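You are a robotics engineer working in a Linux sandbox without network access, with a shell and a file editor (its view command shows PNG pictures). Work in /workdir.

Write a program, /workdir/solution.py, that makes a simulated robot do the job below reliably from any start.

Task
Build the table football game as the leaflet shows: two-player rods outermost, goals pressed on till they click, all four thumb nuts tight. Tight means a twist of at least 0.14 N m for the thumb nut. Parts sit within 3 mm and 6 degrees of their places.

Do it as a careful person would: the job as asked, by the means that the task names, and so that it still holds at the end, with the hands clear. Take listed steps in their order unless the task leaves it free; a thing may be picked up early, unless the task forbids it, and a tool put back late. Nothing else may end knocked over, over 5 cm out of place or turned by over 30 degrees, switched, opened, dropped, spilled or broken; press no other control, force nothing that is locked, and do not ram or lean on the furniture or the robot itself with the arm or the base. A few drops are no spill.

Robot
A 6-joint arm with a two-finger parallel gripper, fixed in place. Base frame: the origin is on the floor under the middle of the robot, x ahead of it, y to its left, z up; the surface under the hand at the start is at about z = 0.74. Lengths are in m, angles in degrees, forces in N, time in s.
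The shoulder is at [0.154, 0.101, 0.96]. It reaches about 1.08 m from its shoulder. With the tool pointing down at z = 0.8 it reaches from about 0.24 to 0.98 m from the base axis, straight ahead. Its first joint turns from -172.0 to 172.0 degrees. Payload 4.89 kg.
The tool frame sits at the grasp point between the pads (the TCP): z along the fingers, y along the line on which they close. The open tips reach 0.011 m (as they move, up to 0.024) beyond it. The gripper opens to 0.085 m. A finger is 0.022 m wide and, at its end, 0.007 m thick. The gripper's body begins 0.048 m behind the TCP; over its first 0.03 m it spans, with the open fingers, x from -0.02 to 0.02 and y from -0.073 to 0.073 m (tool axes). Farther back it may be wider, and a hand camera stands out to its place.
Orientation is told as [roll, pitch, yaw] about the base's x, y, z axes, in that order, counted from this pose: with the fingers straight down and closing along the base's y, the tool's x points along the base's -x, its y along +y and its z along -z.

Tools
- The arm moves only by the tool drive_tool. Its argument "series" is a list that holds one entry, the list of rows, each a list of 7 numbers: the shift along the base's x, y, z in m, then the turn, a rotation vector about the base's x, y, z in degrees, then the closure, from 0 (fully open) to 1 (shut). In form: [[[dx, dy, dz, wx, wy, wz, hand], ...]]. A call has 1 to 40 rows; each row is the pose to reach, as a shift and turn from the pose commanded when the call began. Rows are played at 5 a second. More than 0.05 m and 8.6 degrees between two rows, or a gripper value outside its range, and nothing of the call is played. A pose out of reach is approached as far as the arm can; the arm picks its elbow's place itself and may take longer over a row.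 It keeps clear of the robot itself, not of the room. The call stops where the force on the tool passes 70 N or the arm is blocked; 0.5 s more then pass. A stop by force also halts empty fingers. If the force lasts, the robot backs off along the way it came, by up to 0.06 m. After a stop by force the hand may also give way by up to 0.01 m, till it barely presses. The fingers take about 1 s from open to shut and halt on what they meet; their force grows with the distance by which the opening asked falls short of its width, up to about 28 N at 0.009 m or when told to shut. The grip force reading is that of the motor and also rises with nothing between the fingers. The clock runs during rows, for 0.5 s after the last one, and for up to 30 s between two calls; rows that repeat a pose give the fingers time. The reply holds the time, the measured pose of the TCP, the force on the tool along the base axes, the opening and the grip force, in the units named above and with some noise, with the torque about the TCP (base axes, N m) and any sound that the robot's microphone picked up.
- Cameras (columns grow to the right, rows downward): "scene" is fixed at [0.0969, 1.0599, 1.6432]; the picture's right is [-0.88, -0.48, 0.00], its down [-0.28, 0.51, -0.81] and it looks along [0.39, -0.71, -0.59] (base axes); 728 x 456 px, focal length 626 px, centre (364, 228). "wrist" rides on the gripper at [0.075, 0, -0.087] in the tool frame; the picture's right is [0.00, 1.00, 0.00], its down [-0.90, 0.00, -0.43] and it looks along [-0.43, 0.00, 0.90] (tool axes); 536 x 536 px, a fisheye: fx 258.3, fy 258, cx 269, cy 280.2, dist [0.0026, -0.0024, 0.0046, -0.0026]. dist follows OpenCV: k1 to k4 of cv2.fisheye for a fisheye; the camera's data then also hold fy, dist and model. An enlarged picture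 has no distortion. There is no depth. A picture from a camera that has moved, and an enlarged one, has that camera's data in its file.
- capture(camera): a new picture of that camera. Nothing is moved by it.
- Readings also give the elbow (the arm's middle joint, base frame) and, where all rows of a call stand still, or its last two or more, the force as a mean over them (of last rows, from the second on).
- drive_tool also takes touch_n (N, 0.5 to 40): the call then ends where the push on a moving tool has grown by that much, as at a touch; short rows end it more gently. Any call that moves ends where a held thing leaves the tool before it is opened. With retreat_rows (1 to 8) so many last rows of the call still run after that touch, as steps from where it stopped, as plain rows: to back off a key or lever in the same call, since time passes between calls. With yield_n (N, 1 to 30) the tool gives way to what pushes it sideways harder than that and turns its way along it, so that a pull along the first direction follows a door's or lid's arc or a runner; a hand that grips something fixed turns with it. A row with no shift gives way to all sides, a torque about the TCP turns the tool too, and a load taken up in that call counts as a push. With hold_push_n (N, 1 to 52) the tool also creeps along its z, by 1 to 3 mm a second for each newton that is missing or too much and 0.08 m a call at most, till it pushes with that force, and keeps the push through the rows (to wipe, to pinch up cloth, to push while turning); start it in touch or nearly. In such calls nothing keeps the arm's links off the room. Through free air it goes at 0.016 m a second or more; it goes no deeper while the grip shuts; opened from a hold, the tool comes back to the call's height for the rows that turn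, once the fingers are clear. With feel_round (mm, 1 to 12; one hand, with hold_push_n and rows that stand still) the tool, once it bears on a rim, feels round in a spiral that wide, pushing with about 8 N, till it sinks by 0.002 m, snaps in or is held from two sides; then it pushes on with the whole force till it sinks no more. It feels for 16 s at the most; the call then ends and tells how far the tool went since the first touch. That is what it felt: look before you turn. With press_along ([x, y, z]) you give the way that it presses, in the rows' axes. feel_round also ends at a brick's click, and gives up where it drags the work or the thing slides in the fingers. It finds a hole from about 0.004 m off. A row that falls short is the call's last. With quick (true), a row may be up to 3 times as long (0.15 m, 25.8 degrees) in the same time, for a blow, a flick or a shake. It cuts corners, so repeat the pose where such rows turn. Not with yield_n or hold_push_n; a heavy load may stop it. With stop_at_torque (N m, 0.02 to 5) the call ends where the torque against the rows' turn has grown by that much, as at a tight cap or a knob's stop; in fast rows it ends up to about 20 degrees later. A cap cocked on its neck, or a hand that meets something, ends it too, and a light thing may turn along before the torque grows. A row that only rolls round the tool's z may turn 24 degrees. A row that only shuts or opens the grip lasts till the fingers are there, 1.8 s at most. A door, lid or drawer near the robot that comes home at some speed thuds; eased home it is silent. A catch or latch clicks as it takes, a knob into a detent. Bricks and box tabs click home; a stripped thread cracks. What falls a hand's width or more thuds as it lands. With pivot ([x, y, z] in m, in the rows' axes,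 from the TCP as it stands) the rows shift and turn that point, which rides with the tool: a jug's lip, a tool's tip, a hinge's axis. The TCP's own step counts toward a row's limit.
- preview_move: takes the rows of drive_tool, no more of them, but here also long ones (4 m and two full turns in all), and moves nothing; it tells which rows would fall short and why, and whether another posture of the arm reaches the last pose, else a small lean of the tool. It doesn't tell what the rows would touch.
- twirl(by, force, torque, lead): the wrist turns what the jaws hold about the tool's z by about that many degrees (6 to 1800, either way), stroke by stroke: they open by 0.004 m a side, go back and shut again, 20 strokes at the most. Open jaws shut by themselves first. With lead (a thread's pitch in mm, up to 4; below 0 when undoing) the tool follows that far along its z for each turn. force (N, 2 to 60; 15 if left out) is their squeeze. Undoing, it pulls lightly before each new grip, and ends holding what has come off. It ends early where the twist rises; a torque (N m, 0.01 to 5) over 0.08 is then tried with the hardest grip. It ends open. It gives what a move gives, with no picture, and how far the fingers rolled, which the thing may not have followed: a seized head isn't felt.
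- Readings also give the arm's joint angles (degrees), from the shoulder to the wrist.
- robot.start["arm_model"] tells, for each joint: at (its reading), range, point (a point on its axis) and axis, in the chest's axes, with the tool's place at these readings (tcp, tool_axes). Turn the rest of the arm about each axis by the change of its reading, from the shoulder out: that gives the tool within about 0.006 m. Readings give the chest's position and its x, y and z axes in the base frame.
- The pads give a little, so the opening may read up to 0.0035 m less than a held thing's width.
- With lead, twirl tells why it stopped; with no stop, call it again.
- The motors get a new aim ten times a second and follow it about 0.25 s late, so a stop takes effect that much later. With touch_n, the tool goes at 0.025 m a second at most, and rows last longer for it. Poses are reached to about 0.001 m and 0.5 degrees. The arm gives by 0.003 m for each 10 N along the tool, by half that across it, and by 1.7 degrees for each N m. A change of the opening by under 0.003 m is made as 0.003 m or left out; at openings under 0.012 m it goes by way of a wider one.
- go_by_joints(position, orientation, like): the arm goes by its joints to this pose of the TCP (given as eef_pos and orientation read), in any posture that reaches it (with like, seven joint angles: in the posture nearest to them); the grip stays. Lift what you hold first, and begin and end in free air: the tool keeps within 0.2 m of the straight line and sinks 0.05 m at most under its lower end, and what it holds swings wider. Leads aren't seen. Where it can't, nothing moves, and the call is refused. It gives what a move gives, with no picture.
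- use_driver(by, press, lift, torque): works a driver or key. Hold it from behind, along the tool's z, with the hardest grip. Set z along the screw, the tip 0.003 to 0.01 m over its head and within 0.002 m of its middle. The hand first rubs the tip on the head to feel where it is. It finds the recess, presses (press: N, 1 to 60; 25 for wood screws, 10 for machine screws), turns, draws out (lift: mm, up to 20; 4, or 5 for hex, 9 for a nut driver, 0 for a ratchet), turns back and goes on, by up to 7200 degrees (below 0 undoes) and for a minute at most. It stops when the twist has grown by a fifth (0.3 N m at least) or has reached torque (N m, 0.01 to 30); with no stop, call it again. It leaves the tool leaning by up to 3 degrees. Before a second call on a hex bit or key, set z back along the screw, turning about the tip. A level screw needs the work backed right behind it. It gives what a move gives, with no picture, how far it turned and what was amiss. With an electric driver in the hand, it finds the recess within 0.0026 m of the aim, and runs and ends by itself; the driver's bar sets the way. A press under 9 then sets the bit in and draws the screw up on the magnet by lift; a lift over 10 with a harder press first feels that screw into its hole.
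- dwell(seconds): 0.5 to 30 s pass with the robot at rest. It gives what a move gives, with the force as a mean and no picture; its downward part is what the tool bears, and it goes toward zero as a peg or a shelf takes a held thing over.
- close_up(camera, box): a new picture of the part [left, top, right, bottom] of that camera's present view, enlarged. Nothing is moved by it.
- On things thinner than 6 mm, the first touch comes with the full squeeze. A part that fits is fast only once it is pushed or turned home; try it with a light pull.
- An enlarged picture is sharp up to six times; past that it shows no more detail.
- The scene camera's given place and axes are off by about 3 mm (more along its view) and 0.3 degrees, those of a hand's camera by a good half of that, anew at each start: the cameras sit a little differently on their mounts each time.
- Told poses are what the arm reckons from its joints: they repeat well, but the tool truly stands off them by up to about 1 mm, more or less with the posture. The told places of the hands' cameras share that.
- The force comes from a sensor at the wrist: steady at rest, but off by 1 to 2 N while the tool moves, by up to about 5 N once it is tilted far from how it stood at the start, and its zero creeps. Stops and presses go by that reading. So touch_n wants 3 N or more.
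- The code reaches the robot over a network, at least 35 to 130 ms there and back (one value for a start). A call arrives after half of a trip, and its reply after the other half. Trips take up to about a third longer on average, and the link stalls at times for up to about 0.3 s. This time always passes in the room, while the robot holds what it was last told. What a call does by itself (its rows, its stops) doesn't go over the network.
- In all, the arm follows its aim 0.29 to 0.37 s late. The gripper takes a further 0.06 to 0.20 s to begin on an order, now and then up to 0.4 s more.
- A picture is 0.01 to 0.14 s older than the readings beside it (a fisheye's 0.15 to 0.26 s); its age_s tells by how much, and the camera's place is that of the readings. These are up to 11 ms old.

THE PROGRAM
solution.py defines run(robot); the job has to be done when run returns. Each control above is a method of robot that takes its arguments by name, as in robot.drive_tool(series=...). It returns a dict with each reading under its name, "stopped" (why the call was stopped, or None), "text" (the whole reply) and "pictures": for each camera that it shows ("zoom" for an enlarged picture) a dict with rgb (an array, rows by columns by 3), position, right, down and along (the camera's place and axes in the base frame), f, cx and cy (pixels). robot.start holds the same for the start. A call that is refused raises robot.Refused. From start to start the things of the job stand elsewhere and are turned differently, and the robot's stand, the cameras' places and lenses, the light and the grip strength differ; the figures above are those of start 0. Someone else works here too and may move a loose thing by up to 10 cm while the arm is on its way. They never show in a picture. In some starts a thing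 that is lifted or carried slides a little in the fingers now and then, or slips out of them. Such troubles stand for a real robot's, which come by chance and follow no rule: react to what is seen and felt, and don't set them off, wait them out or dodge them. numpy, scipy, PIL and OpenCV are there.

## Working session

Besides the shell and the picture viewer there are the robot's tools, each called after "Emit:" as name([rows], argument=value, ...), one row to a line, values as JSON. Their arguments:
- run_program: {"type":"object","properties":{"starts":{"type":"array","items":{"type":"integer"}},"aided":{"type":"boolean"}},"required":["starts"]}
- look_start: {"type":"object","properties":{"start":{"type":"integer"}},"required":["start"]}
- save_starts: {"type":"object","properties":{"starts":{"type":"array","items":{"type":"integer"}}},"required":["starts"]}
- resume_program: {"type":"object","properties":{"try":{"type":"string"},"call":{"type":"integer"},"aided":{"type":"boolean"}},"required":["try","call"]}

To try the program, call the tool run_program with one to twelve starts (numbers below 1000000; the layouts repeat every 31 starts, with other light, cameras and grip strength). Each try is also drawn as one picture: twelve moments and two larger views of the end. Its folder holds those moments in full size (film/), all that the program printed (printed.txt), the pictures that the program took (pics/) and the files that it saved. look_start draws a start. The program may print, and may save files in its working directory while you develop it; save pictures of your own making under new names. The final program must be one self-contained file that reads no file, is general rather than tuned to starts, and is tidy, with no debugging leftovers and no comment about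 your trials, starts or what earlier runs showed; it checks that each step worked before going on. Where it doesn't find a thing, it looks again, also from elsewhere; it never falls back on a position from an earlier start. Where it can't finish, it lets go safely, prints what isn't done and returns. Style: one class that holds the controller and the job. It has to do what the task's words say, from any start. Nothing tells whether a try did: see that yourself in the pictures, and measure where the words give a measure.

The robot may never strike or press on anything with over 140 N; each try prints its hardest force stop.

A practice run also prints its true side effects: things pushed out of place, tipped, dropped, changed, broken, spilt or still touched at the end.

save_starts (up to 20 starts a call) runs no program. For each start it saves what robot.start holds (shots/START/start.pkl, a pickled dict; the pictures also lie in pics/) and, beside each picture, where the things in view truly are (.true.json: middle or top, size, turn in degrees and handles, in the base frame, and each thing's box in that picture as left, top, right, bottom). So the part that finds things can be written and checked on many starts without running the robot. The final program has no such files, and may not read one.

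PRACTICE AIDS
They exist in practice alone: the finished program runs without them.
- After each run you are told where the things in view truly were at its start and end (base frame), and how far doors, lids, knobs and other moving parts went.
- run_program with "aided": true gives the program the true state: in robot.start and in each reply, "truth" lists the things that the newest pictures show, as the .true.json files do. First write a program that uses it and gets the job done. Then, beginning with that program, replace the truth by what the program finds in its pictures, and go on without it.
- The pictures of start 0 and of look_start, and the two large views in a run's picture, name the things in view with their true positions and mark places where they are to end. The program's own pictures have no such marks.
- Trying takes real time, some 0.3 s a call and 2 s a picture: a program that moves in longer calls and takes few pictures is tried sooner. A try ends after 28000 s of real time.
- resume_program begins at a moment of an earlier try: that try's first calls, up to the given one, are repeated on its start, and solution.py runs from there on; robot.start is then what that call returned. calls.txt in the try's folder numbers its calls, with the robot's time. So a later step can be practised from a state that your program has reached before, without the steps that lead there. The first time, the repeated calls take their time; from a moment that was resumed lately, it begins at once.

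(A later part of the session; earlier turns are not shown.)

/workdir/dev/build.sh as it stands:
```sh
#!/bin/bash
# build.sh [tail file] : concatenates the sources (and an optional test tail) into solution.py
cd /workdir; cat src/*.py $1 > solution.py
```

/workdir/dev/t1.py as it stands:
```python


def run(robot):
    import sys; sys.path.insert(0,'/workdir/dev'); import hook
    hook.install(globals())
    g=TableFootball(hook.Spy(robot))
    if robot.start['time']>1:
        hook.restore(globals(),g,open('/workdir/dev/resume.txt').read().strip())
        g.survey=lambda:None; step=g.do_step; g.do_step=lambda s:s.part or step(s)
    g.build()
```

```bash
cd /workdir && sed -n 260,560p src/f_control.py
```

```text
    def measure_load(self, view):
        """Measures how the part lies between the fingers; it may have slid down or tilted there."""
        part, tool = self.load, self.tool()
        shape, expected, ball = part.shape, tool @ self.held, part.name == 'ball'
        roll = 10 if shape.slack else 0.3
        freedom = (2, 0.8, 1.5, roll, 1.5, 0.3) if shape.period else (2, 0.8, 0.3, 0.2, 0.2, 0.2)
        pose, share, _ = fit([view], shape, expected, freedom, 2 * MM, axes=tool)
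        support = edge_support(view, shape, pose)
        support += 0.05 * abs(support) + (5 if ball else 20)
        slips = ([shift(x=by * MM) for by in (-3, 3)] if ball else
                 [shift(z=drop * MM) @ turn('y', tilt) for drop in (0, 6) for tilt in (0, -5, 5, -12, 12)])
        starts = [slid_to_match(view, shape, pose, tool[:3, 0], 0.02)] + [tool @ slip @ self.held for slip in slips]
        for start in starts:
            other, other_share, _ = fit([view], shape, start, freedom if ball else (4, 0.8, 4, roll, 4, 0.3),
                                        (2 if ball else 4) * MM, axes=tool)
            other_support = edge_support(view, shape, other)
            risen = (carry(other, shape.middle) - carry(expected, shape.middle))[2] > 3 * MM
            if other_support > support and not risen:
                pose, share, support = other, other_share, other_support
        if share < (0.3 if ball else 0.45):
            raise Trouble('it is not seen in the hand')
        turned = inverse(pose) @ right_way_round([view], shape, pose, [], 0.02)
        if turned[0, 0] < 0:
            self.held = self.held @ turned
            raise Trouble('it is the other way round')
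        distance, angle = apart(expected, pose)
        part.pose, self.held = pose, inverse(tool) @ pose
        if distance > 4 * MM or angle > (12 if shape.slack else 3):
            raise Trouble('it has slid in the fingers')

    def sits(self, part, seat, view):
        """Whether the view shows the part in the seat."""
        goal = self.pitch.pose @ seat
        roll = 3 if part.shape.slack else 1
        freedom = (1.5, 1.5, 1.5, 1, roll, 1) if part.shape.period else (1.5, 1.5, 0.7, 0.3, 0.3, 0.3)
        pose, share, _ = fit([view], part.shape, goal, freedom, 4 * MM, self.known(part))
        if share > 0.45:
            part.pose = pose = right_way_round([view], part.shape, pose, self.known(part), 0.02)
        distance, angle = apart(goal, pose)
        return share > 0.45 and distance < 2.7 * MM and angle < 5

    # ----------------------------------------------------------- grasping

    def neighbours(self, part, more=()):
        """The other things, the nearest first."""
        return sorted(self.known(part) + list(more), key=lambda other: gap(part.shape, part.pose, *other, 0.06))

    def steps_aside(self):
        """Level shifts along and across the board, the shortest first."""
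        return [(self.pitch.pose @ turn('z', yaw))[:3, 0] * reach
                for reach in (0.02, 0.035, 0.05, 0.07, 0.09) for yaw in range(0, 360, 30)]

    def way_out(self, part, tool, grasp):
        """The pose from which the shut hand can lift the part without catching on the game; or None."""
        game = [(thing.shape, thing.pose) for thing in self.seated()]
        bodies = (part.shape, grasp.held), (self.hand(grasp.width), UPRIGHT)
        for step in (0 * Z, -0.04 * tool[:3, 2], *(step + 4 * MM * Z for step in self.steps_aside())):
            aside = shift(*step) @ tool
            way = route([tool, aside, shift(z=0.08) @ aside], 0.01, 8)
            if reachable(aside) and all(gap(shape, pose @ place, *other, 0) > -MM / 2
                                        for pose in way for other in game for shape, place in bodies):
                return aside

    def plan(self, part, goal=None, more=()):
        """The best way to take the part; it has a cost of infinity if there is none.

        Best is a grasp that can fit it at the goal; else one that can stand it up elsewhere.
        """
        best, others = Record(cost=np.inf), self.neighbours(part, more)
        for grasp in self.kinds[part.name].grasps:
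            detour = self.DETOUR * (goal is None or not grasp.fits)
            if grasp.cost + detour > best.cost:
                continue
            tool = part.pose @ grasp.tool
            lacking = TABLE + MM - carry(tool, self.hand(grasp.width).corners)[:, 2].min()
            tool = shift(z=np.clip(lacking, 0, 4 * MM)) @ tool
            hover = tool @ shift(z=-self.HOVER)
            if tool[2, 2] > -0.55 or not all(map(reachable, (tool, shift(z=0.04) @ tool, hover))):
                continue
            cost = grasp.cost + 6 * (1 + tool[2, 2]) + abs(roll_of(tool) - roll_of(self.aim)) / 400
            cost += 4 * sum(np.dot(apart(tool, miss), (1, MM)) < 0.02 for miss in self.misses)
            if cost + detour > best.cost or not self.has_room(tool, grasp.width + 8 * MM, others, 1.5 * MM):
                continue
            left = self.setting(part, goal, grasp, grasp.held, others)
            cost += self.DETOUR * (left is None or left[2, 2] < 0.99)
            left = self.stance_for(part, grasp, grasp.held) if left is None else left
            cost += 20 * (2 if left is None else 1 - left[2, 2])
            for spare, room, extra in ((9 * MM, 5 * MM, 0), (9 * MM, 2.5 * MM, 1.5), (4 * MM, 1.5 * MM, 4)):
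                opening = min(grasp.width + 2 * spare, FULL_OPENING)
                if (cost + extra < best.cost and self.has_room(tool, opening, [(part.shape, part.pose)], MM)
                        and all(self.has_room(tool @ shift(z=-back), opening, others, room)
                                for back in (0, 0.02, 0.045, self.HOVER))
                        and (aside := self.way_out(part, tool, grasp)) is not None):
                    best = Record(cost=cost + extra, tool=tool, hover=hover, aside=aside,
                                  opening=opening, grasp=grasp)
        return best

    def can_set(self, tool, grasp, known):
        return (all(map(reachable, (tool, shift(z=0.08) @ tool, tool @ shift(z=-0.07))))
                and self.has_room(tool, grasp.width + 0.01, known, 1.5 * MM))

    def setting(self, part, goal, grasp, held, known):
        """The goal, turned as far as the part allows it, such that the hand can fit the part there; or None."""
        screws = part.name == 'thumb nut'
        crooked = np.linalg.norm(carry(held, part.shape.middle)[:2]) > 2.5 * MM or held[2, 2] > -0.998
        if goal is None or not grasp.fits or screws and crooked:
            return None
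        goals = sorted((goal @ turn('z', yaw) for yaw in range(0, 360, part.shape.period or 45)),
                       key=lambda one: (float if screws else abs)(roll_of(one @ inverse(held))))
        goals += [goal @ turn('y', roll) for roll in (20, -20, 40, -40, 55, -55) if part.shape.slack]
        for one in goals:
            tool = one @ inverse(held)
            if abs(tool[2, 1]) < 0.62 and self.can_set(tool, grasp, known):
                return one

    def stance_for(self, part, grasp, held):
        """The most upright pose, over z = 0, in which the hand can let the part go; or None."""
        yaws = range(0, 360, part.shape.period or 360)
        stances = [stance @ turn('z', yaw) for stance in part.shape.stances for yaw in yaws]
        for stance in sorted(stances, key=lambda stance: -stance[2, 2]):
            tool = stance @ inverse(held)
            lacking = 2 * MM - carry(tool, self.hand(grasp.width + 0.01).corners)[:, 2].min()
            if tool[2, 2] < -0.55 and lacking < 0.01:
                return shift(z=max(lacking, 0)) @ stance

    def leads_clear(self, part, step, known):
        """Whether the part can slide by the step to a place where the hand can take it from above."""
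        slid = [shift(*share * step + 3 * MM * Z) @ part.pose for share in (0.2, 0.4, 0.6, 0.8, 1)]
        tools = [(shift(*step) @ part.pose @ grasp.tool, grasp.width + 0.018)
                 for grasp in self.kinds[part.name].grasps if grasp.cost < 1]
        return (all(gap(part.shape, pose, *other, 0) >= 0 for pose in slid for other in known)
                and any(reachable(tool) and self.has_room(tool, opening, known, 2 * MM) for tool, opening in tools))

    def drags(self, part):
        """Ways to drag the part clear: the opening, and the tool's poses from coming to leaving."""
        known, corners = self.neighbours(part), carry(part.pose, part.shape.corners)
        top = corners[corners[:, 2] > corners[:, 2].max() - MM].mean(0)
        steps = [step for step in self.steps_aside() if self.leads_clear(part, step, known)][:8]
        steps += [unit(step) * 0.015 for step in steps]
        for opening, press in fingertip_presses():
            tool = shift(*top) @ turn('z', heading(self.pitch.pose[:, 0])) @ press
            if reachable(tool) and self.has_room(tool, opening, known, 2 * MM):
                for step, back in itertools.product(steps, (0.07 * Z, -0.07 * tool[:3, 2])):
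                    way = [shift(*move) @ tool for move in (back, 0 * Z, step, step + back)]
                    if all(map(reachable, way)) and all(self.has_room(pose, opening, known, 2 * MM)
                                                        for pose in route(way, 0.015, 8)):
                        yield opening, way

    def drag_clear(self, part):
        """Drags a part that can not be taken where it lies, with a fingertip on its top."""
        self.opening, way = next(self.drags(part), (self.opening, None))
        if way is None:
            self.find_again(part)
            raise Trouble('there is no way to hold it')
        self.travel(way[0])
        self.move(shift(z=4 * MM) @ way[1], 0.005, rest=2, touch_n=7)
        self.zero = self.wrench()
        while self.wrench()[2] - self.zero[2] < 4 and self.aim[2, 3] > way[1][2, 3] - 9 * MM:
            self.move(shift(z=-MM) @ self.aim, rest=2)
        self.move(way[2] @ inverse(way[1]) @ self.aim, 3 * MM, rest=2, touch_n=8)
        part.pose = shift(*(self.aim - way[1])[:2, 3]) @ part.pose
        self.move(way[3] @ inverse(way[2]) @ self.aim, 0.01)

    def approach(self, part, goal):
        """Brings the open hand over the part. Returns the part, the plan, and the views that showed it there."""
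        views = []
        for _ in range(7):
            plan = self.plan(part, goal)
            if plan.cost == np.inf and views:
                self.drag_clear(part)
                raise Trouble('it had to be dragged clear')
            if plan.cost == np.inf:
                view = self.look_at(part.pose[:3, 3], 0.16, 0)
            else:
                distance, angle = apart(self.aim, plan.hover)
                self.opening = plan.opening
                if views and distance < 0.02 and angle < 12:
                    return part, plan, views
                self.travel(plan.hover)
                if len(views) > 2:
                    return part, plan, views
                view = self.look()
            before = middle_of(part)
            if self.locate(part, view):
                views = [view] + (views if np.linalg.norm(middle_of(part) - before) < 4 * MM else [])
                part.pose = right_way_round(views, part.shape, part.pose, self.known(part))
            else:
                part, views = self.find_again(part), []
        raise Trouble('it is not seen clearly')

    def pick(self, part, goal):
        """Takes the part, if it can be done in a way that suits the goal."""
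        part, plan, views = self.approach(part, goal)
        above, self.grasp = plan.tool @ shift(z=-0.06), plan.grasp
        self.drive(path(self.aim, above, 0.01, 3) + path(above, plan.tool, 0.005, 3), touch_n=7)
        try:
            if apart(self.tool(), plan.tool)[0] > 3 * MM:
                raise Trouble('the fingers met something')
            view = self.look()
            pose, share, count = fit_resting(view, part.shape, part.pose, self.known(part), 3 * MM)
            if count > 25 and (share < 0.45 or np.linalg.norm((pose - part.pose)[:2, 3]) > 4 * MM):
                raise Trouble('it is no longer between the fingers')
            self.set_fingers(0)
            if not self.holding() or self.reading['width'] > self.grasp.widest:
                self.set_fingers(plan.opening)
                raise Trouble('the fingers did not get it')
        except Trouble:
            self.misses.append(plan.tool)
            self.move(plan.hover)
            self.find_again(part)
            raise
        x, _, z = (inverse(self.tool()) @ part.pose - self.grasp.held)[:3, 3]
        turned = inverse(part.pose) @ right_way_round([view, *views], part.shape, part.pose, self.known(part))
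        self.load, self.held = part, shift(x, 0, z) @ self.grasp.held @ turned
        if not self.drive(route([plan.tool, plan.aside], 0.005, 3), touch_n=10):
            self.misses.append(plan.tool)
            self.move(plan.tool, 0.005)
            self.let_go()
            raise Trouble('it does not come free')

    def let_go(self):
        part, self.load = self.load, None
        part.pose = self.tool() @ self.held
        self.set_fingers(min(max(self.grasp.width, self.reading['width']) + 0.01, FULL_OPENING))
        self.move(self.aim @ shift(z=-0.07), 0.012)

    def ledges(self, part, stance):
        """Poses of a side wall that lies flat, with room for a finger under its edge."""
        bases = [self.pitch.pose @ shift(x, y) @ turn('z', 90) for x in (0, -0.06, 0.06) for y in (-0.06, 0.06)]
        bases += [rack.pose @ shift(y=y, z=rack.shape.high[2])
                  for rack in self.loose('wall rack') for y in np.arange(-0.08, 0.09, 0.02)]
        for base, yaw in itertools.product(bases, (0, 180)):
            spot = base @ turn('z', yaw) @ shift(*-carry(stance, part.shape.middle)[:2]) @ stance
            if all(gap(part.shape, shift(z=5 * MM) @ spot, *other, 4 * MM) >= 4 * MM for other in self.known(part)):
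                yield spot

    def free_spots(self, part, stance):
        """Poses of the part in that stance on the bare table, the nearest first."""
        others = self.known(part)
        room = cv2.distanceTransform(np.uint8(self.bare), cv2.DIST_L2, 3) * CELL
        places = sorted(itertools.product(np.arange(0.36, 0.88, 0.03), np.arange(-0.6, 0.61, 0.03)),
                        key=lambda place: np.linalg.norm(place - part.pose[:2, 3]))
        places = [place for place in places if 0.38 < np.linalg.norm(place - FIRST_JOINT[:2]) < 0.82]
        for place, yaw in itertools.product(places, range(0, 360, 45)):
            spot = shift(*place, TABLE) @ turn('z', yaw) @ stance
            cells = ((carry(spot, part.shape.skin)[:, :2] - PLAN_CORNER) / CELL).astype(int)
            near_game = (np.abs(carry(inverse(self.pitch.pose) @ spot, part.shape.skin)[:, :2]) < 0.21).all(1)
            if (room[cells[:, 1], cells[:, 0]].min() > 0.02 and not near_game.any()
                    and all(gap(part.shape, spot, *other, 0.035) >= 0.035 for other in others)):
                yield spot

    def spot_for_load(self, goal):
        """Where to set the load down such that it is best taken up again."""
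        part, known = self.load, self.known(self.load)
        stance = self.stance_for(part, self.grasp, self.held)
        if stance is None:
            stance = self.tool() @ self.held
            stance = shift(*-stance[:2, 3], 0.01 - carry(stance, part.shape.corners)[:, 2].min()) @ stance
        spots = self.free_spots(part, stance)
        if part.name == 'side wall' and stance[2, 2] < 0.5:
            spots = itertools.chain(self.ledges(part, stance), spots)
        best, found, before = np.inf, None, part.pose
        spots = (spot for spot in spots if self.can_set(spot @ inverse(self.held), self.grasp, known))
        for spot in itertools.islice(spots, 24):
            self.place(part, spot)
            cost = self.plan(part, goal).cost - self.DETOUR * (goal is None)
            if found is None or cost < best - 0.5:
                best, found = cost, spot
            if best < 2:
                break
        part.pose = before
        if found is None:
            raise Trouble('there is no room to set it down')
        return found

    def set_aside(self, goal=None):
        """Stands the load on the table, where it can be taken anew."""
        spot = self.spot_for_load(goal)
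        self.travel(shift(z=0.015) @ spot @ inverse(self.held))
        if self.move(shift(z=-0.035) @ self.aim, 1.5 * MM, touch_n=4):
            raise Trouble('it did not meet the table')
        part = self.load
        self.let_go()
        self.place(part, spot)

    # ------------------------------------------------------------ fitting

    def over(self, seat, height):
        """The tool's pose that holds the load so high over the seat."""
        return self.pitch.pose @ shift(z=height) @ seat @ inverse(self.held)

    def height_over(self, seat):
        return (inverse(self.pitch.pose) @ self.tool() @ self.held)[2, 3] - seat[2, 3]

    def borne(self):
        """Whether something holds the load up, at its middle or at an end."""
        felt = self.wrench() - self.zero
        return felt[2] > 2 or np.linalg.norm(felt[3:5]) > 0.2

    def eased(self):
        """The commanded pose, having given way sideways to the guides that the load runs in."""
```

```bash
cd /workdir && sed -n 560,800p src/f_control.py; cat dev/hook.py; cat dev/sm.sh
```

```text
        """The commanded pose, having given way sideways to the guides that the load runs in."""
        felt = self.wrench() - self.zero
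        if np.linalg.norm(felt[:2]) < 1.5 and abs(felt[5]) < 0.12:
            return self.aim
        return shift(*felt[:2] * 0.15 * MM) @ about(self.aim[:3, 3], felt[5] * 1.7) @ self.aim

    def wiggle(self, size):
        """Rubs the load round on what it bears on, so that it finds its way in."""
        middle, poses = (self.aim @ self.held)[:3, 3], []
        for k in range(1, 17):
            angle, reach = k * np.pi / 4, size * min(k / 6, 1, (16 - k) / 5)
            twist = np.degrees(0.7 * reach / max(self.load.shape.radius, 0.05)) * np.sin(1.5 * angle)
            poses.append(shift(reach * np.cos(angle), reach * np.sin(angle)) @ about(middle, twist) @ self.aim)
        self.drive(poses + poses[-1:] * 2)

    def lower(self, seat, entry, floor):
        """Feels the load down its guides till it bears, no higher than the floor over its seat."""
        snags = []
        for _ in range(70):
            height = self.height_over(seat)
            if height < -8 * MM:
                raise Trouble('it met nothing at its seat')
            if not self.borne():
                stride = 4 * MM if entry - 0.012 > height > 6 * MM else 2.2 * MM
                self.move(shift(z=-stride) @ self.eased(), stride / 2, rest=2)
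            elif height < floor * (1 + 0.2 * len(snags)):
                return
            else:
                snags = [earlier for earlier in snags if earlier < height + 4 * MM] + [height]
                if len(snags) > 5:
                    break
                self.wiggle((1 + 0.5 * len(snags)) * MM)
        raise Trouble('it does not go in')

    def line_up(self, seat):
        """Measures the load and the board, and brings the load just over its guides."""
        kind = self.kinds[self.load.name]
        self.travel(self.over(seat, max(kind.entry + 0.012, 0.075 - seat[2, 3] - kind.shape.low[2])))
        self.zero = self.wrench()
        view = self.look()
        self.measure_load(view)
        self.measure_board(view)
        aside = seat @ shift(x=-kind.stand_off)
        way = [self.aim, self.over(aside, self.height_over(seat) - 4 * MM), self.over(aside, kind.entry + 3 * MM)]
        poses = route(way, 4 * MM, 3) + route([way[-1], self.over(seat, kind.entry + 1.5 * MM)], 2 * MM, 3)
        if not self.drive(poses + poses[-1:] * 2, touch_n=7) and self.height_over(seat) > kind.entry + 6 * MM:
            raise Trouble('something is in its way')

    def is_fast(self):
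        """Tries the load with a light pull."""
        start = self.tool()[2, 3]
        for _ in range(30):
            self.move(shift(z=0.7 * MM) @ self.eased(), rest=2)
            pull = self.zero[2] - self.wrench()[2]
            if pull > 2.2:
                self.move(shift(z=-pull * GIVE) @ self.aim)
                return True
            if self.tool()[2, 3] > start + 2.5 * MM:
                break
        return False

    def press_home(self, seat):
        """Presses the goal on its pins till it clicks."""
        clicked, push = False, 0
        while not clicked and push < 32 and self.height_over(seat) > -4 * MM:
            self.move(shift(z=-1.5 * MM) @ self.eased(), rest=4)
            clicked = re.search('heard.*(snap|click)', self.reading['text'])
            push = self.wrench()[2] - self.zero[2]
        self.move(shift(z=push * GIVE) @ self.aim, rest=2)
        if not clicked and not self.is_fast():
            raise Trouble('it does not click')

    def start_thread(self):
        """Turns the nut on to its thread without letting go."""
        stud = carry(self.tool() @ self.held, self.load.shape.middle)
        poses = [shift(z=-angle / 360 * MM) @ about(stud, -angle) @ self.aim
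                 for angle in np.linspace(0, ROLL_LIMIT - 5 - roll_of(self.aim), 24)]
        self.drive(poses + poses[-1:] * 2, quick=True)
        if not self.is_fast():
            raise Trouble('it has not caught its thread')

    def is_tight(self):
        """Grips the nut, and measures the twist that it bears."""
        start, zero, twist = self.aim, self.wrench()[5], 0
        self.set_fingers(0)
        while twist < 0.75 * self.NUT_TORQUE and apart(start, self.aim)[1] < 8:
            self.move(self.aim @ turn('z', 1), rest=2)
            twist = self.wrench()[5] - zero
        self.set_fingers(0.03)
        self.move(start)
        return twist >= 0.75 * self.NUT_TORQUE

    def tighten(self, seat):
        """Runs the nut down its stud till it is tight."""
        nut, self.load = self.load, None
        stud = carry(self.tool() @ self.held, nut.shape.middle)
        on_rail = (self.pitch.pose @ seat)[2, 3] + tip_reach(self.grasp.width)
        self.set_fingers(0.03)
        for _ in range(8):
            height = np.clip(self.aim[2, 3], on_rail + 4 * MM, on_rail + 7 * MM)
            self.move(tool_pose([*stud[:2], height], heading(-self.aim[:, 0])))
            self.order(self.robot.twirl, by=1800, force=15, torque=self.NUT_TORQUE, lead=1.0)
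            self.aim = self.tool()
            if self.reading['width'] < self.grasp.width / 2:
                self.forget(nut)
                raise Trouble('it has left its stud')
            if self.reading['stopped'] and self.is_tight():
                return self.move(shift(z=0.05) @ self.aim, 0.012)
        raise Failure('a thumb nut does not get tight')

    def fit_in(self, seat):
        """Sets the load into its seat and makes sure that it sits."""
        part, kind = self.load, self.kinds[self.load.name]
        self.line_up(seat)
        self.lower(seat, kind.entry, kind.bears)
        if 'nut' in part.name:
            self.start_thread()
            self.tighten(seat)
        elif 'goal' in part.name:
            self.press_home(seat)
            self.let_go()
        else:
            self.let_go()
            view, seat = self.look(), levelled(seat, seat[2, 3])
            self.measure_board(view)
            views = itertools.chain([view], (self.look_at(part.pose[:3, 3], 0.2, yaw) for yaw in (90, -90)))
            if not any(self.sits(part, seat, view) for view in views):
                raise Trouble('it does not sit in its place')
        part.pose, part.seat = self.pitch.pose @ seat, seat

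    # ------------------------------------------------------------ the job

    def loose(self, name):
        return [thing for thing in self.things if thing.name == name and thing.seat is None]

    def seated(self):
        return [thing for thing in self.things if thing.seat is not None]

    def on_board(self, thing):
        place = carry(inverse(self.pitch.pose), middle_of(thing))
        return (np.abs(place[:2]) < self.pitch.shape.high[:2]).all()

    def recover(self):
        """Brings the hand into free air after a mishap, and finds a part that it has lost."""
        lost = self.load if self.load and not self.holding() else None
        if lost:
            self.load, lost.pose = None, self.tool() @ self.held
            self.forget(lost)
        start = self.aim
        self.move(within_reach(shift(z=0.03) @ start), 0.005, rest=2)
        if self.load and self.zero[2] - self.wrench()[2] > 7:
            self.move(start, 0.005)
            self.let_go()
        if lost:
            self.find_again(lost)

    def persist(self, attempt, subject):
        """Repeats the attempt until it succeeds, recovering from each mishap."""
        mishap = False
        for _ in range(16):
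            try:
                if mishap:
                    mishap = False
                    self.recover()
                if attempt(subject):
                    return
            except Trouble as trouble:
                print(f'{subject.name}: {trouble}')
                mishap = True
        raise Failure(f'{subject.name}: giving up')

    def do_step(self, step):
        """Fetches a part and fits it, or stands it aside for a better hold. Returns whether it sits."""
        goal = self.pitch.pose @ step.seat
        if self.load is None:
            parts = self.loose(step.name) or [self.search_for(step.name, self.kinds[step.name].shape)]
            parts = [part for part in parts if self.on_board(part)] or parts
            self.pick(min(parts, key=lambda part: self.plan(part, goal).cost), goal)
            step.tries = 0
        part, step.tries = self.load, step.tries + 1
        setting = self.setting(part, goal, self.grasp, self.held, self.known(part))
        if setting is None or step.tries > 3:
            self.set_aside(goal)
        else:
            self.fit_in(inverse(self.pitch.pose) @ setting)
            step.part = part
        return step.part is not None

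    def make_room(self, step):
        """Moves a part of this later step away if the game would grow over it. Returns whether none is left."""
        game = [(self.kinds[one.name].shape, self.pitch.pose @ one.seat) for one in self.steps if one.part is None]
        for part in self.loose(step.name) if self.load is None else ():
            if any(gap(part.shape, part.pose, *other, 0.08) < 0.08 for other in game):
                now, later = (self.plan(part, more=more).cost for more in ((), game))
                if later > now + 0.9:
                    self.pick(part, None)
                    break
        if self.load is None:
            return True
        self.set_aside()
        return False

    def retire(self):
        """Sets down what is still in the hand, and takes the hand clear."""
        for _ in range(3):
            try:
                if self.load and self.holding():
                    self.set_aside()
                self.load = None
                self.move(within_reach(shift(z=0.1) @ self.aim))
                return
            except Trouble as trouble:
                print(trouble)

    def build(self):
        try:
            self.survey()
            for step in self.steps[:2]:
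                self.persist(self.do_step, step)
            for step in self.steps[12:]:
                self.persist(self.make_room, step)
            for step in self.steps[2:]:
                self.persist(self.do_step, step)
        except (Trouble, Failure) as failure:
            print(failure)
        self.retire()
        print('Not done:', [step.name for step in self.steps if step.part is None])


def run(robot):
    TableFootball(robot).build()
"""Development logging: wraps the robot and the fit."""
import time,re,pickle,sys,numpy as np,cv2
from scipy.spatial.transform import Rotation
LOG=None; N=[0]; T=[0.0]
def log(*a):
    global LOG
    if LOG is None: LOG=open('log.txt','w')
    print(*a,file=LOG,flush=True)
def show(p): return '(%.1f %.1f %.1f | %.2f %.2f %.2f)'%(*p[:3,3]*1000,*Rotation.from_matrix(p[:3,:3]).as_euler('xyz',degrees=True))
class Spy:
    def __init__(s,r): s.r=r; s.start=r.start; s.Refused=r.Refused; s.n=0
    def __getattr__(s,k):
        f=getattr(s.r,k)
        def g(**a):
            s.n+=1
            try: x=f(**a)
            except Exception as e: log('#%d'%s.n,k,'REFUSED',e); raise
            o={q:v for q,v in a.items() if q!='series'}
            if k in('capture','close_up'): log('#%d'%s.n,k,o); return x
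            t=x['text']; extra=[l for l in t.split('\n') if not re.match(r'(mean force|joints allow|stopped in|time|eef_pos|orientation|force|ft_torque|width|finger_force|joint angles|elbow|chest)',l) and l.strip()]
            log('#%d t%.1f'%(s.n,x['time']),k[:5],len(a['series'][0]) if 'series' in a else '',o or '',[round(v*1000,1) for v in x['eef_pos']],x['orientation'],'F',x.get('mean force',x['force']),'T',x['ft_torque'],'w%.1f'%(x['width']*1000),'g%.0f'%x['finger_force'],'STOP '+x['stopped'][:70] if x['stopped'] else '',' '.join(extra)[:400])
            return x
        return g
def install(G):
    C=G['TableFootball']
    def wrap(name,after=None):
        f=getattr(C,name,None)
        if f is None: return
        def g(self,*a,**k):
            log('>',name,*[getattr(x,'name','') for x in a])
            r=f(self,*a,**k)
            if after: after(self,a,r)
            return r
        setattr(C,name,g)
    last={}
    look=C.look
    def mylook(self,*a,**k):
        v=look(self,*a,**k); N[0]+=1; last['g']=self; last['v']=v; last['n']=N[0]; log('  view',N[0]); return v
    C.look=mylook
    def draw(self,items,v=None):
        v=v or last['v']; s=1.6
        im=cv2.resize(v.rgb[:,:,::-1].astype(np.uint8),None,fx=s,fy=s,interpolation=cv2.INTER_CUBIC)
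        for t in items:
            e=G['visible_edges'](v,t.shape,t.pose,self.known(t),most=300)
            for u in (G['project'](v,G['carry'](t.pose,e[:,:3]))+.5)*s-.5:
                cv2.circle(im,(int(round(u[0]*16)),int(round(u[1]*16))),12,(0,255,255),-1,cv2.LINE_AA,4)
        cv2.imwrite('v%03d.jpg'%last['n'],im)
    fit=G['fit']; fits=[]
    def myfit(*a,**k):
        r=fit(*a,**k); fits.append(r); del fits[:-40]; return r
    G['fit']=myfit
    def sh(pose=None):
        r=fits[-1] if pose is None else min(fits,key=lambda r:np.abs(r[0][:3,3]-pose[:3,3]).sum())
        return 'share %.2f n %d'%r[1:]
    def a_survey(s,a,r):
        log('  correction',show(s.correction),'back',s.back)
        for t in s.things: log('  ',t.name,show(t.pose))
        save(s)
    wrap('survey',a_survey)
    wrap('locate',lambda s,a,r:(log('   found' if r else '   NOTFOUND',show(a[0].pose),sh(a[0].pose)),draw(s,[a[0]])))
    ml=C.measure_load
    def myml(s,view):
        before=s.held; pickle.dump({'name':s.load.name,'held':before,'tool':s.tool(),'width':s.reading['width'],'view':{k:(v.astype(np.uint8) if k=='rgb' else v) for k,v in vars(view).items() if k not in('hiders','maps')}},open('load%03d.pkl'%N[0],'wb'))
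        try: ml(s,view)
        finally:
            d=s.held[:3,3]-before[:3,3]; r=np.degrees(G['motion_of'](s.held@G['inverse'](before))[3:])
            log('   held',show(s.held),sh(s.load.pose),'slid %.1f %.1f %.1f | %.1f %.1f %.1f'%(*d*1000,*r)); draw(s,[s.load])
    C.measure_load=myml
    fr=G['fit_resting']
    def myfr(view,shape,pose,known,reach=0.005):
        r=fr(view,shape,pose,known,reach)
        if sys._getframe(1).f_code.co_name=='pick': log('   preclose',show(r[0]),'share %.2f n %d'%r[1:])
        return r
    G['fit_resting']=myfr
    wrap('measure_board',lambda s,a,r:(log('   board',show(s.pitch.pose),sh()),draw(s,[s.pitch]+([s.load] if s.load else []))))
    wrap('sits',lambda s,a,r:(log('   off',show(G['inverse'](s.pitch.pose@a[1])@fits[-1][0]),sh(),r),draw(s,[s.pitch,a[0]])))
    ff=G['find_fallen']
    def myff(views,shape,known,near):
        t0=time.process_time(); r=ff(views,shape,known,near); s=last['g']
        name=next((k for k,v in s.kinds.items() if v.shape is shape),'board')
        log('   SEARCHED' if r is not None else '   NOTHING',show(r) if r is not None else near.round(3),sh(r) if r is not None else '','%s v%d cpu %.0f'%(name,N[0],time.process_time()-t0))
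        pickle.dump({'name':name,'near':near,'result':r,'things':[(t.name,t.pose) for t in s.things],'views':[{k:(v.astype(np.uint8) if k=='rgb' else v) for k,v in vars(view).items() if k not in('hiders','maps')}|{'tool':view.hiders[0][1]} for view in views]},open('fall%03d.pkl'%N[0],'wb'))
        ims=[]
        for v in views:
            im=v.rgb[:,:,::-1].astype(np.uint8).copy(); c=G['project'](v,near[None])[0]; h=int(60+shape.radius*700); k=440/(2*h)
            im=cv2.warpAffine(im,np.float32([[k,0,k*(h-c[0])],[0,k,k*(h-c[1])]]),(440,440),flags=cv2.INTER_CUBIC)
            if r is not None:
                e=G['visible_edges'](v,shape,r,known,most=200)
                for u in (G['project'](v,G['carry'](r,e[:,:3]))-c+h)*k: cv2.circle(im,(int(round(u[0]*16)),int(round(u[1]*16))),12,(0,255,255),-1,cv2.LINE_AA,4)
            ims.append(im)
        cv2.imwrite('f%03d.jpg'%N[0],np.hstack(ims))
        return r
    G['find_fallen']=myff
    pl=C.approach
    def myap(s,part,goal):
        r=pl(s,part,goal); p=r[1]
        log('   plan cost %.1f width %.1f fits %d tilt %.0f'%(p.cost,p.grasp.width*1000,p.grasp.fits,np.degrees(np.arccos(min(1,-p.tool[2,2])))),show(r[0].pose)); return r
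    C.approach=myap
    wrap('lower',lambda s,a,r:log('   bears at %.1f'%(1000*s.height_over(a[0]))))
    wrap('is_tight',lambda s,a,r:log('   tight',r))
    for n in ('search_for','is_fast','start_thread','pick','do_step','fit_in','let_go','tighten','press_home','set_aside','recover','calibrate','wiggle','drag_clear'): wrap(n)
    init=G['Trouble'].__init__
    G['Trouble'].__init__=lambda s,*a:(init(s,*a),log('TROUBLE',*a))[0]
    done=C.do_step
    def mystep(self,step):
        r=done(self,step); r and save(self); return r
    C.do_step=mystep
def save(g):
    n=g.robot.n
    st={'aim':g.aim,'opening':g.opening,'correction':g.correction,'table':g.table,'things':[{k:v for k,v in vars(t).items() if k!='shape'} for t in g.things],'bare':g.bare,'back':g.back,'steps':[next((i for i,t in enumerate(g.things) if t is s.part),None) for s in g.steps]}
    pickle.dump(st,open('state%d.pkl'%n,'wb')); log('SAVED',n,'cpu %.0f'%time.process_time())
def restore(G,g,f):
    st=pickle.load(open(f,'rb'))
    for k in ('aim','opening','correction','table','bare','back'): setattr(g,k,st[k])
    if g.table.ndim==3: g.table=np.percentile(g.table.reshape(-1,2),(0,100),axis=0)
    P={'board':'pitch_model','leaflet':'leaflet_model','rod rack':'rod_rack_model','wall rack':'wall_rack_model','tray':'tray_model','peg board':'peg_board_model'}
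    g.things=[G['Record'](**t,shape=G[P[t['name']]]() if t['name'] in P else g.kinds[t['name']].shape) for t in st['things']]
    g.pitch=g.things[0]
    for s,i in zip(g.steps,st['steps']): s.part=None if i is None else g.things[i]
    g.robot.n=int(re.findall(r'\d+',f)[-1])
#!/bin/bash
# sm.sh run : one line per event of note
for r in "$@"; do echo "== $r: $(grep -c SAVED runs/$r/log.txt) saved"; awk '/^> do_step/{s=$3" "$4" "$5} /^#[0-9]/{n=$1} /FORCED|NOTHING|TROUBLE|SEARCHED|NOTFOUND|REFUSED|tight False|^> set_aside/{print NR, n, s":", $0}' runs/$r/log.txt | sed 's/  */ /g' | cut -c1-150; done
```

```bash
cd /workdir && dev/build.sh dev/t1.py && python3 -c "import ast;ast.parse(open('solution.py').read())"
```

```text
(no output)
```

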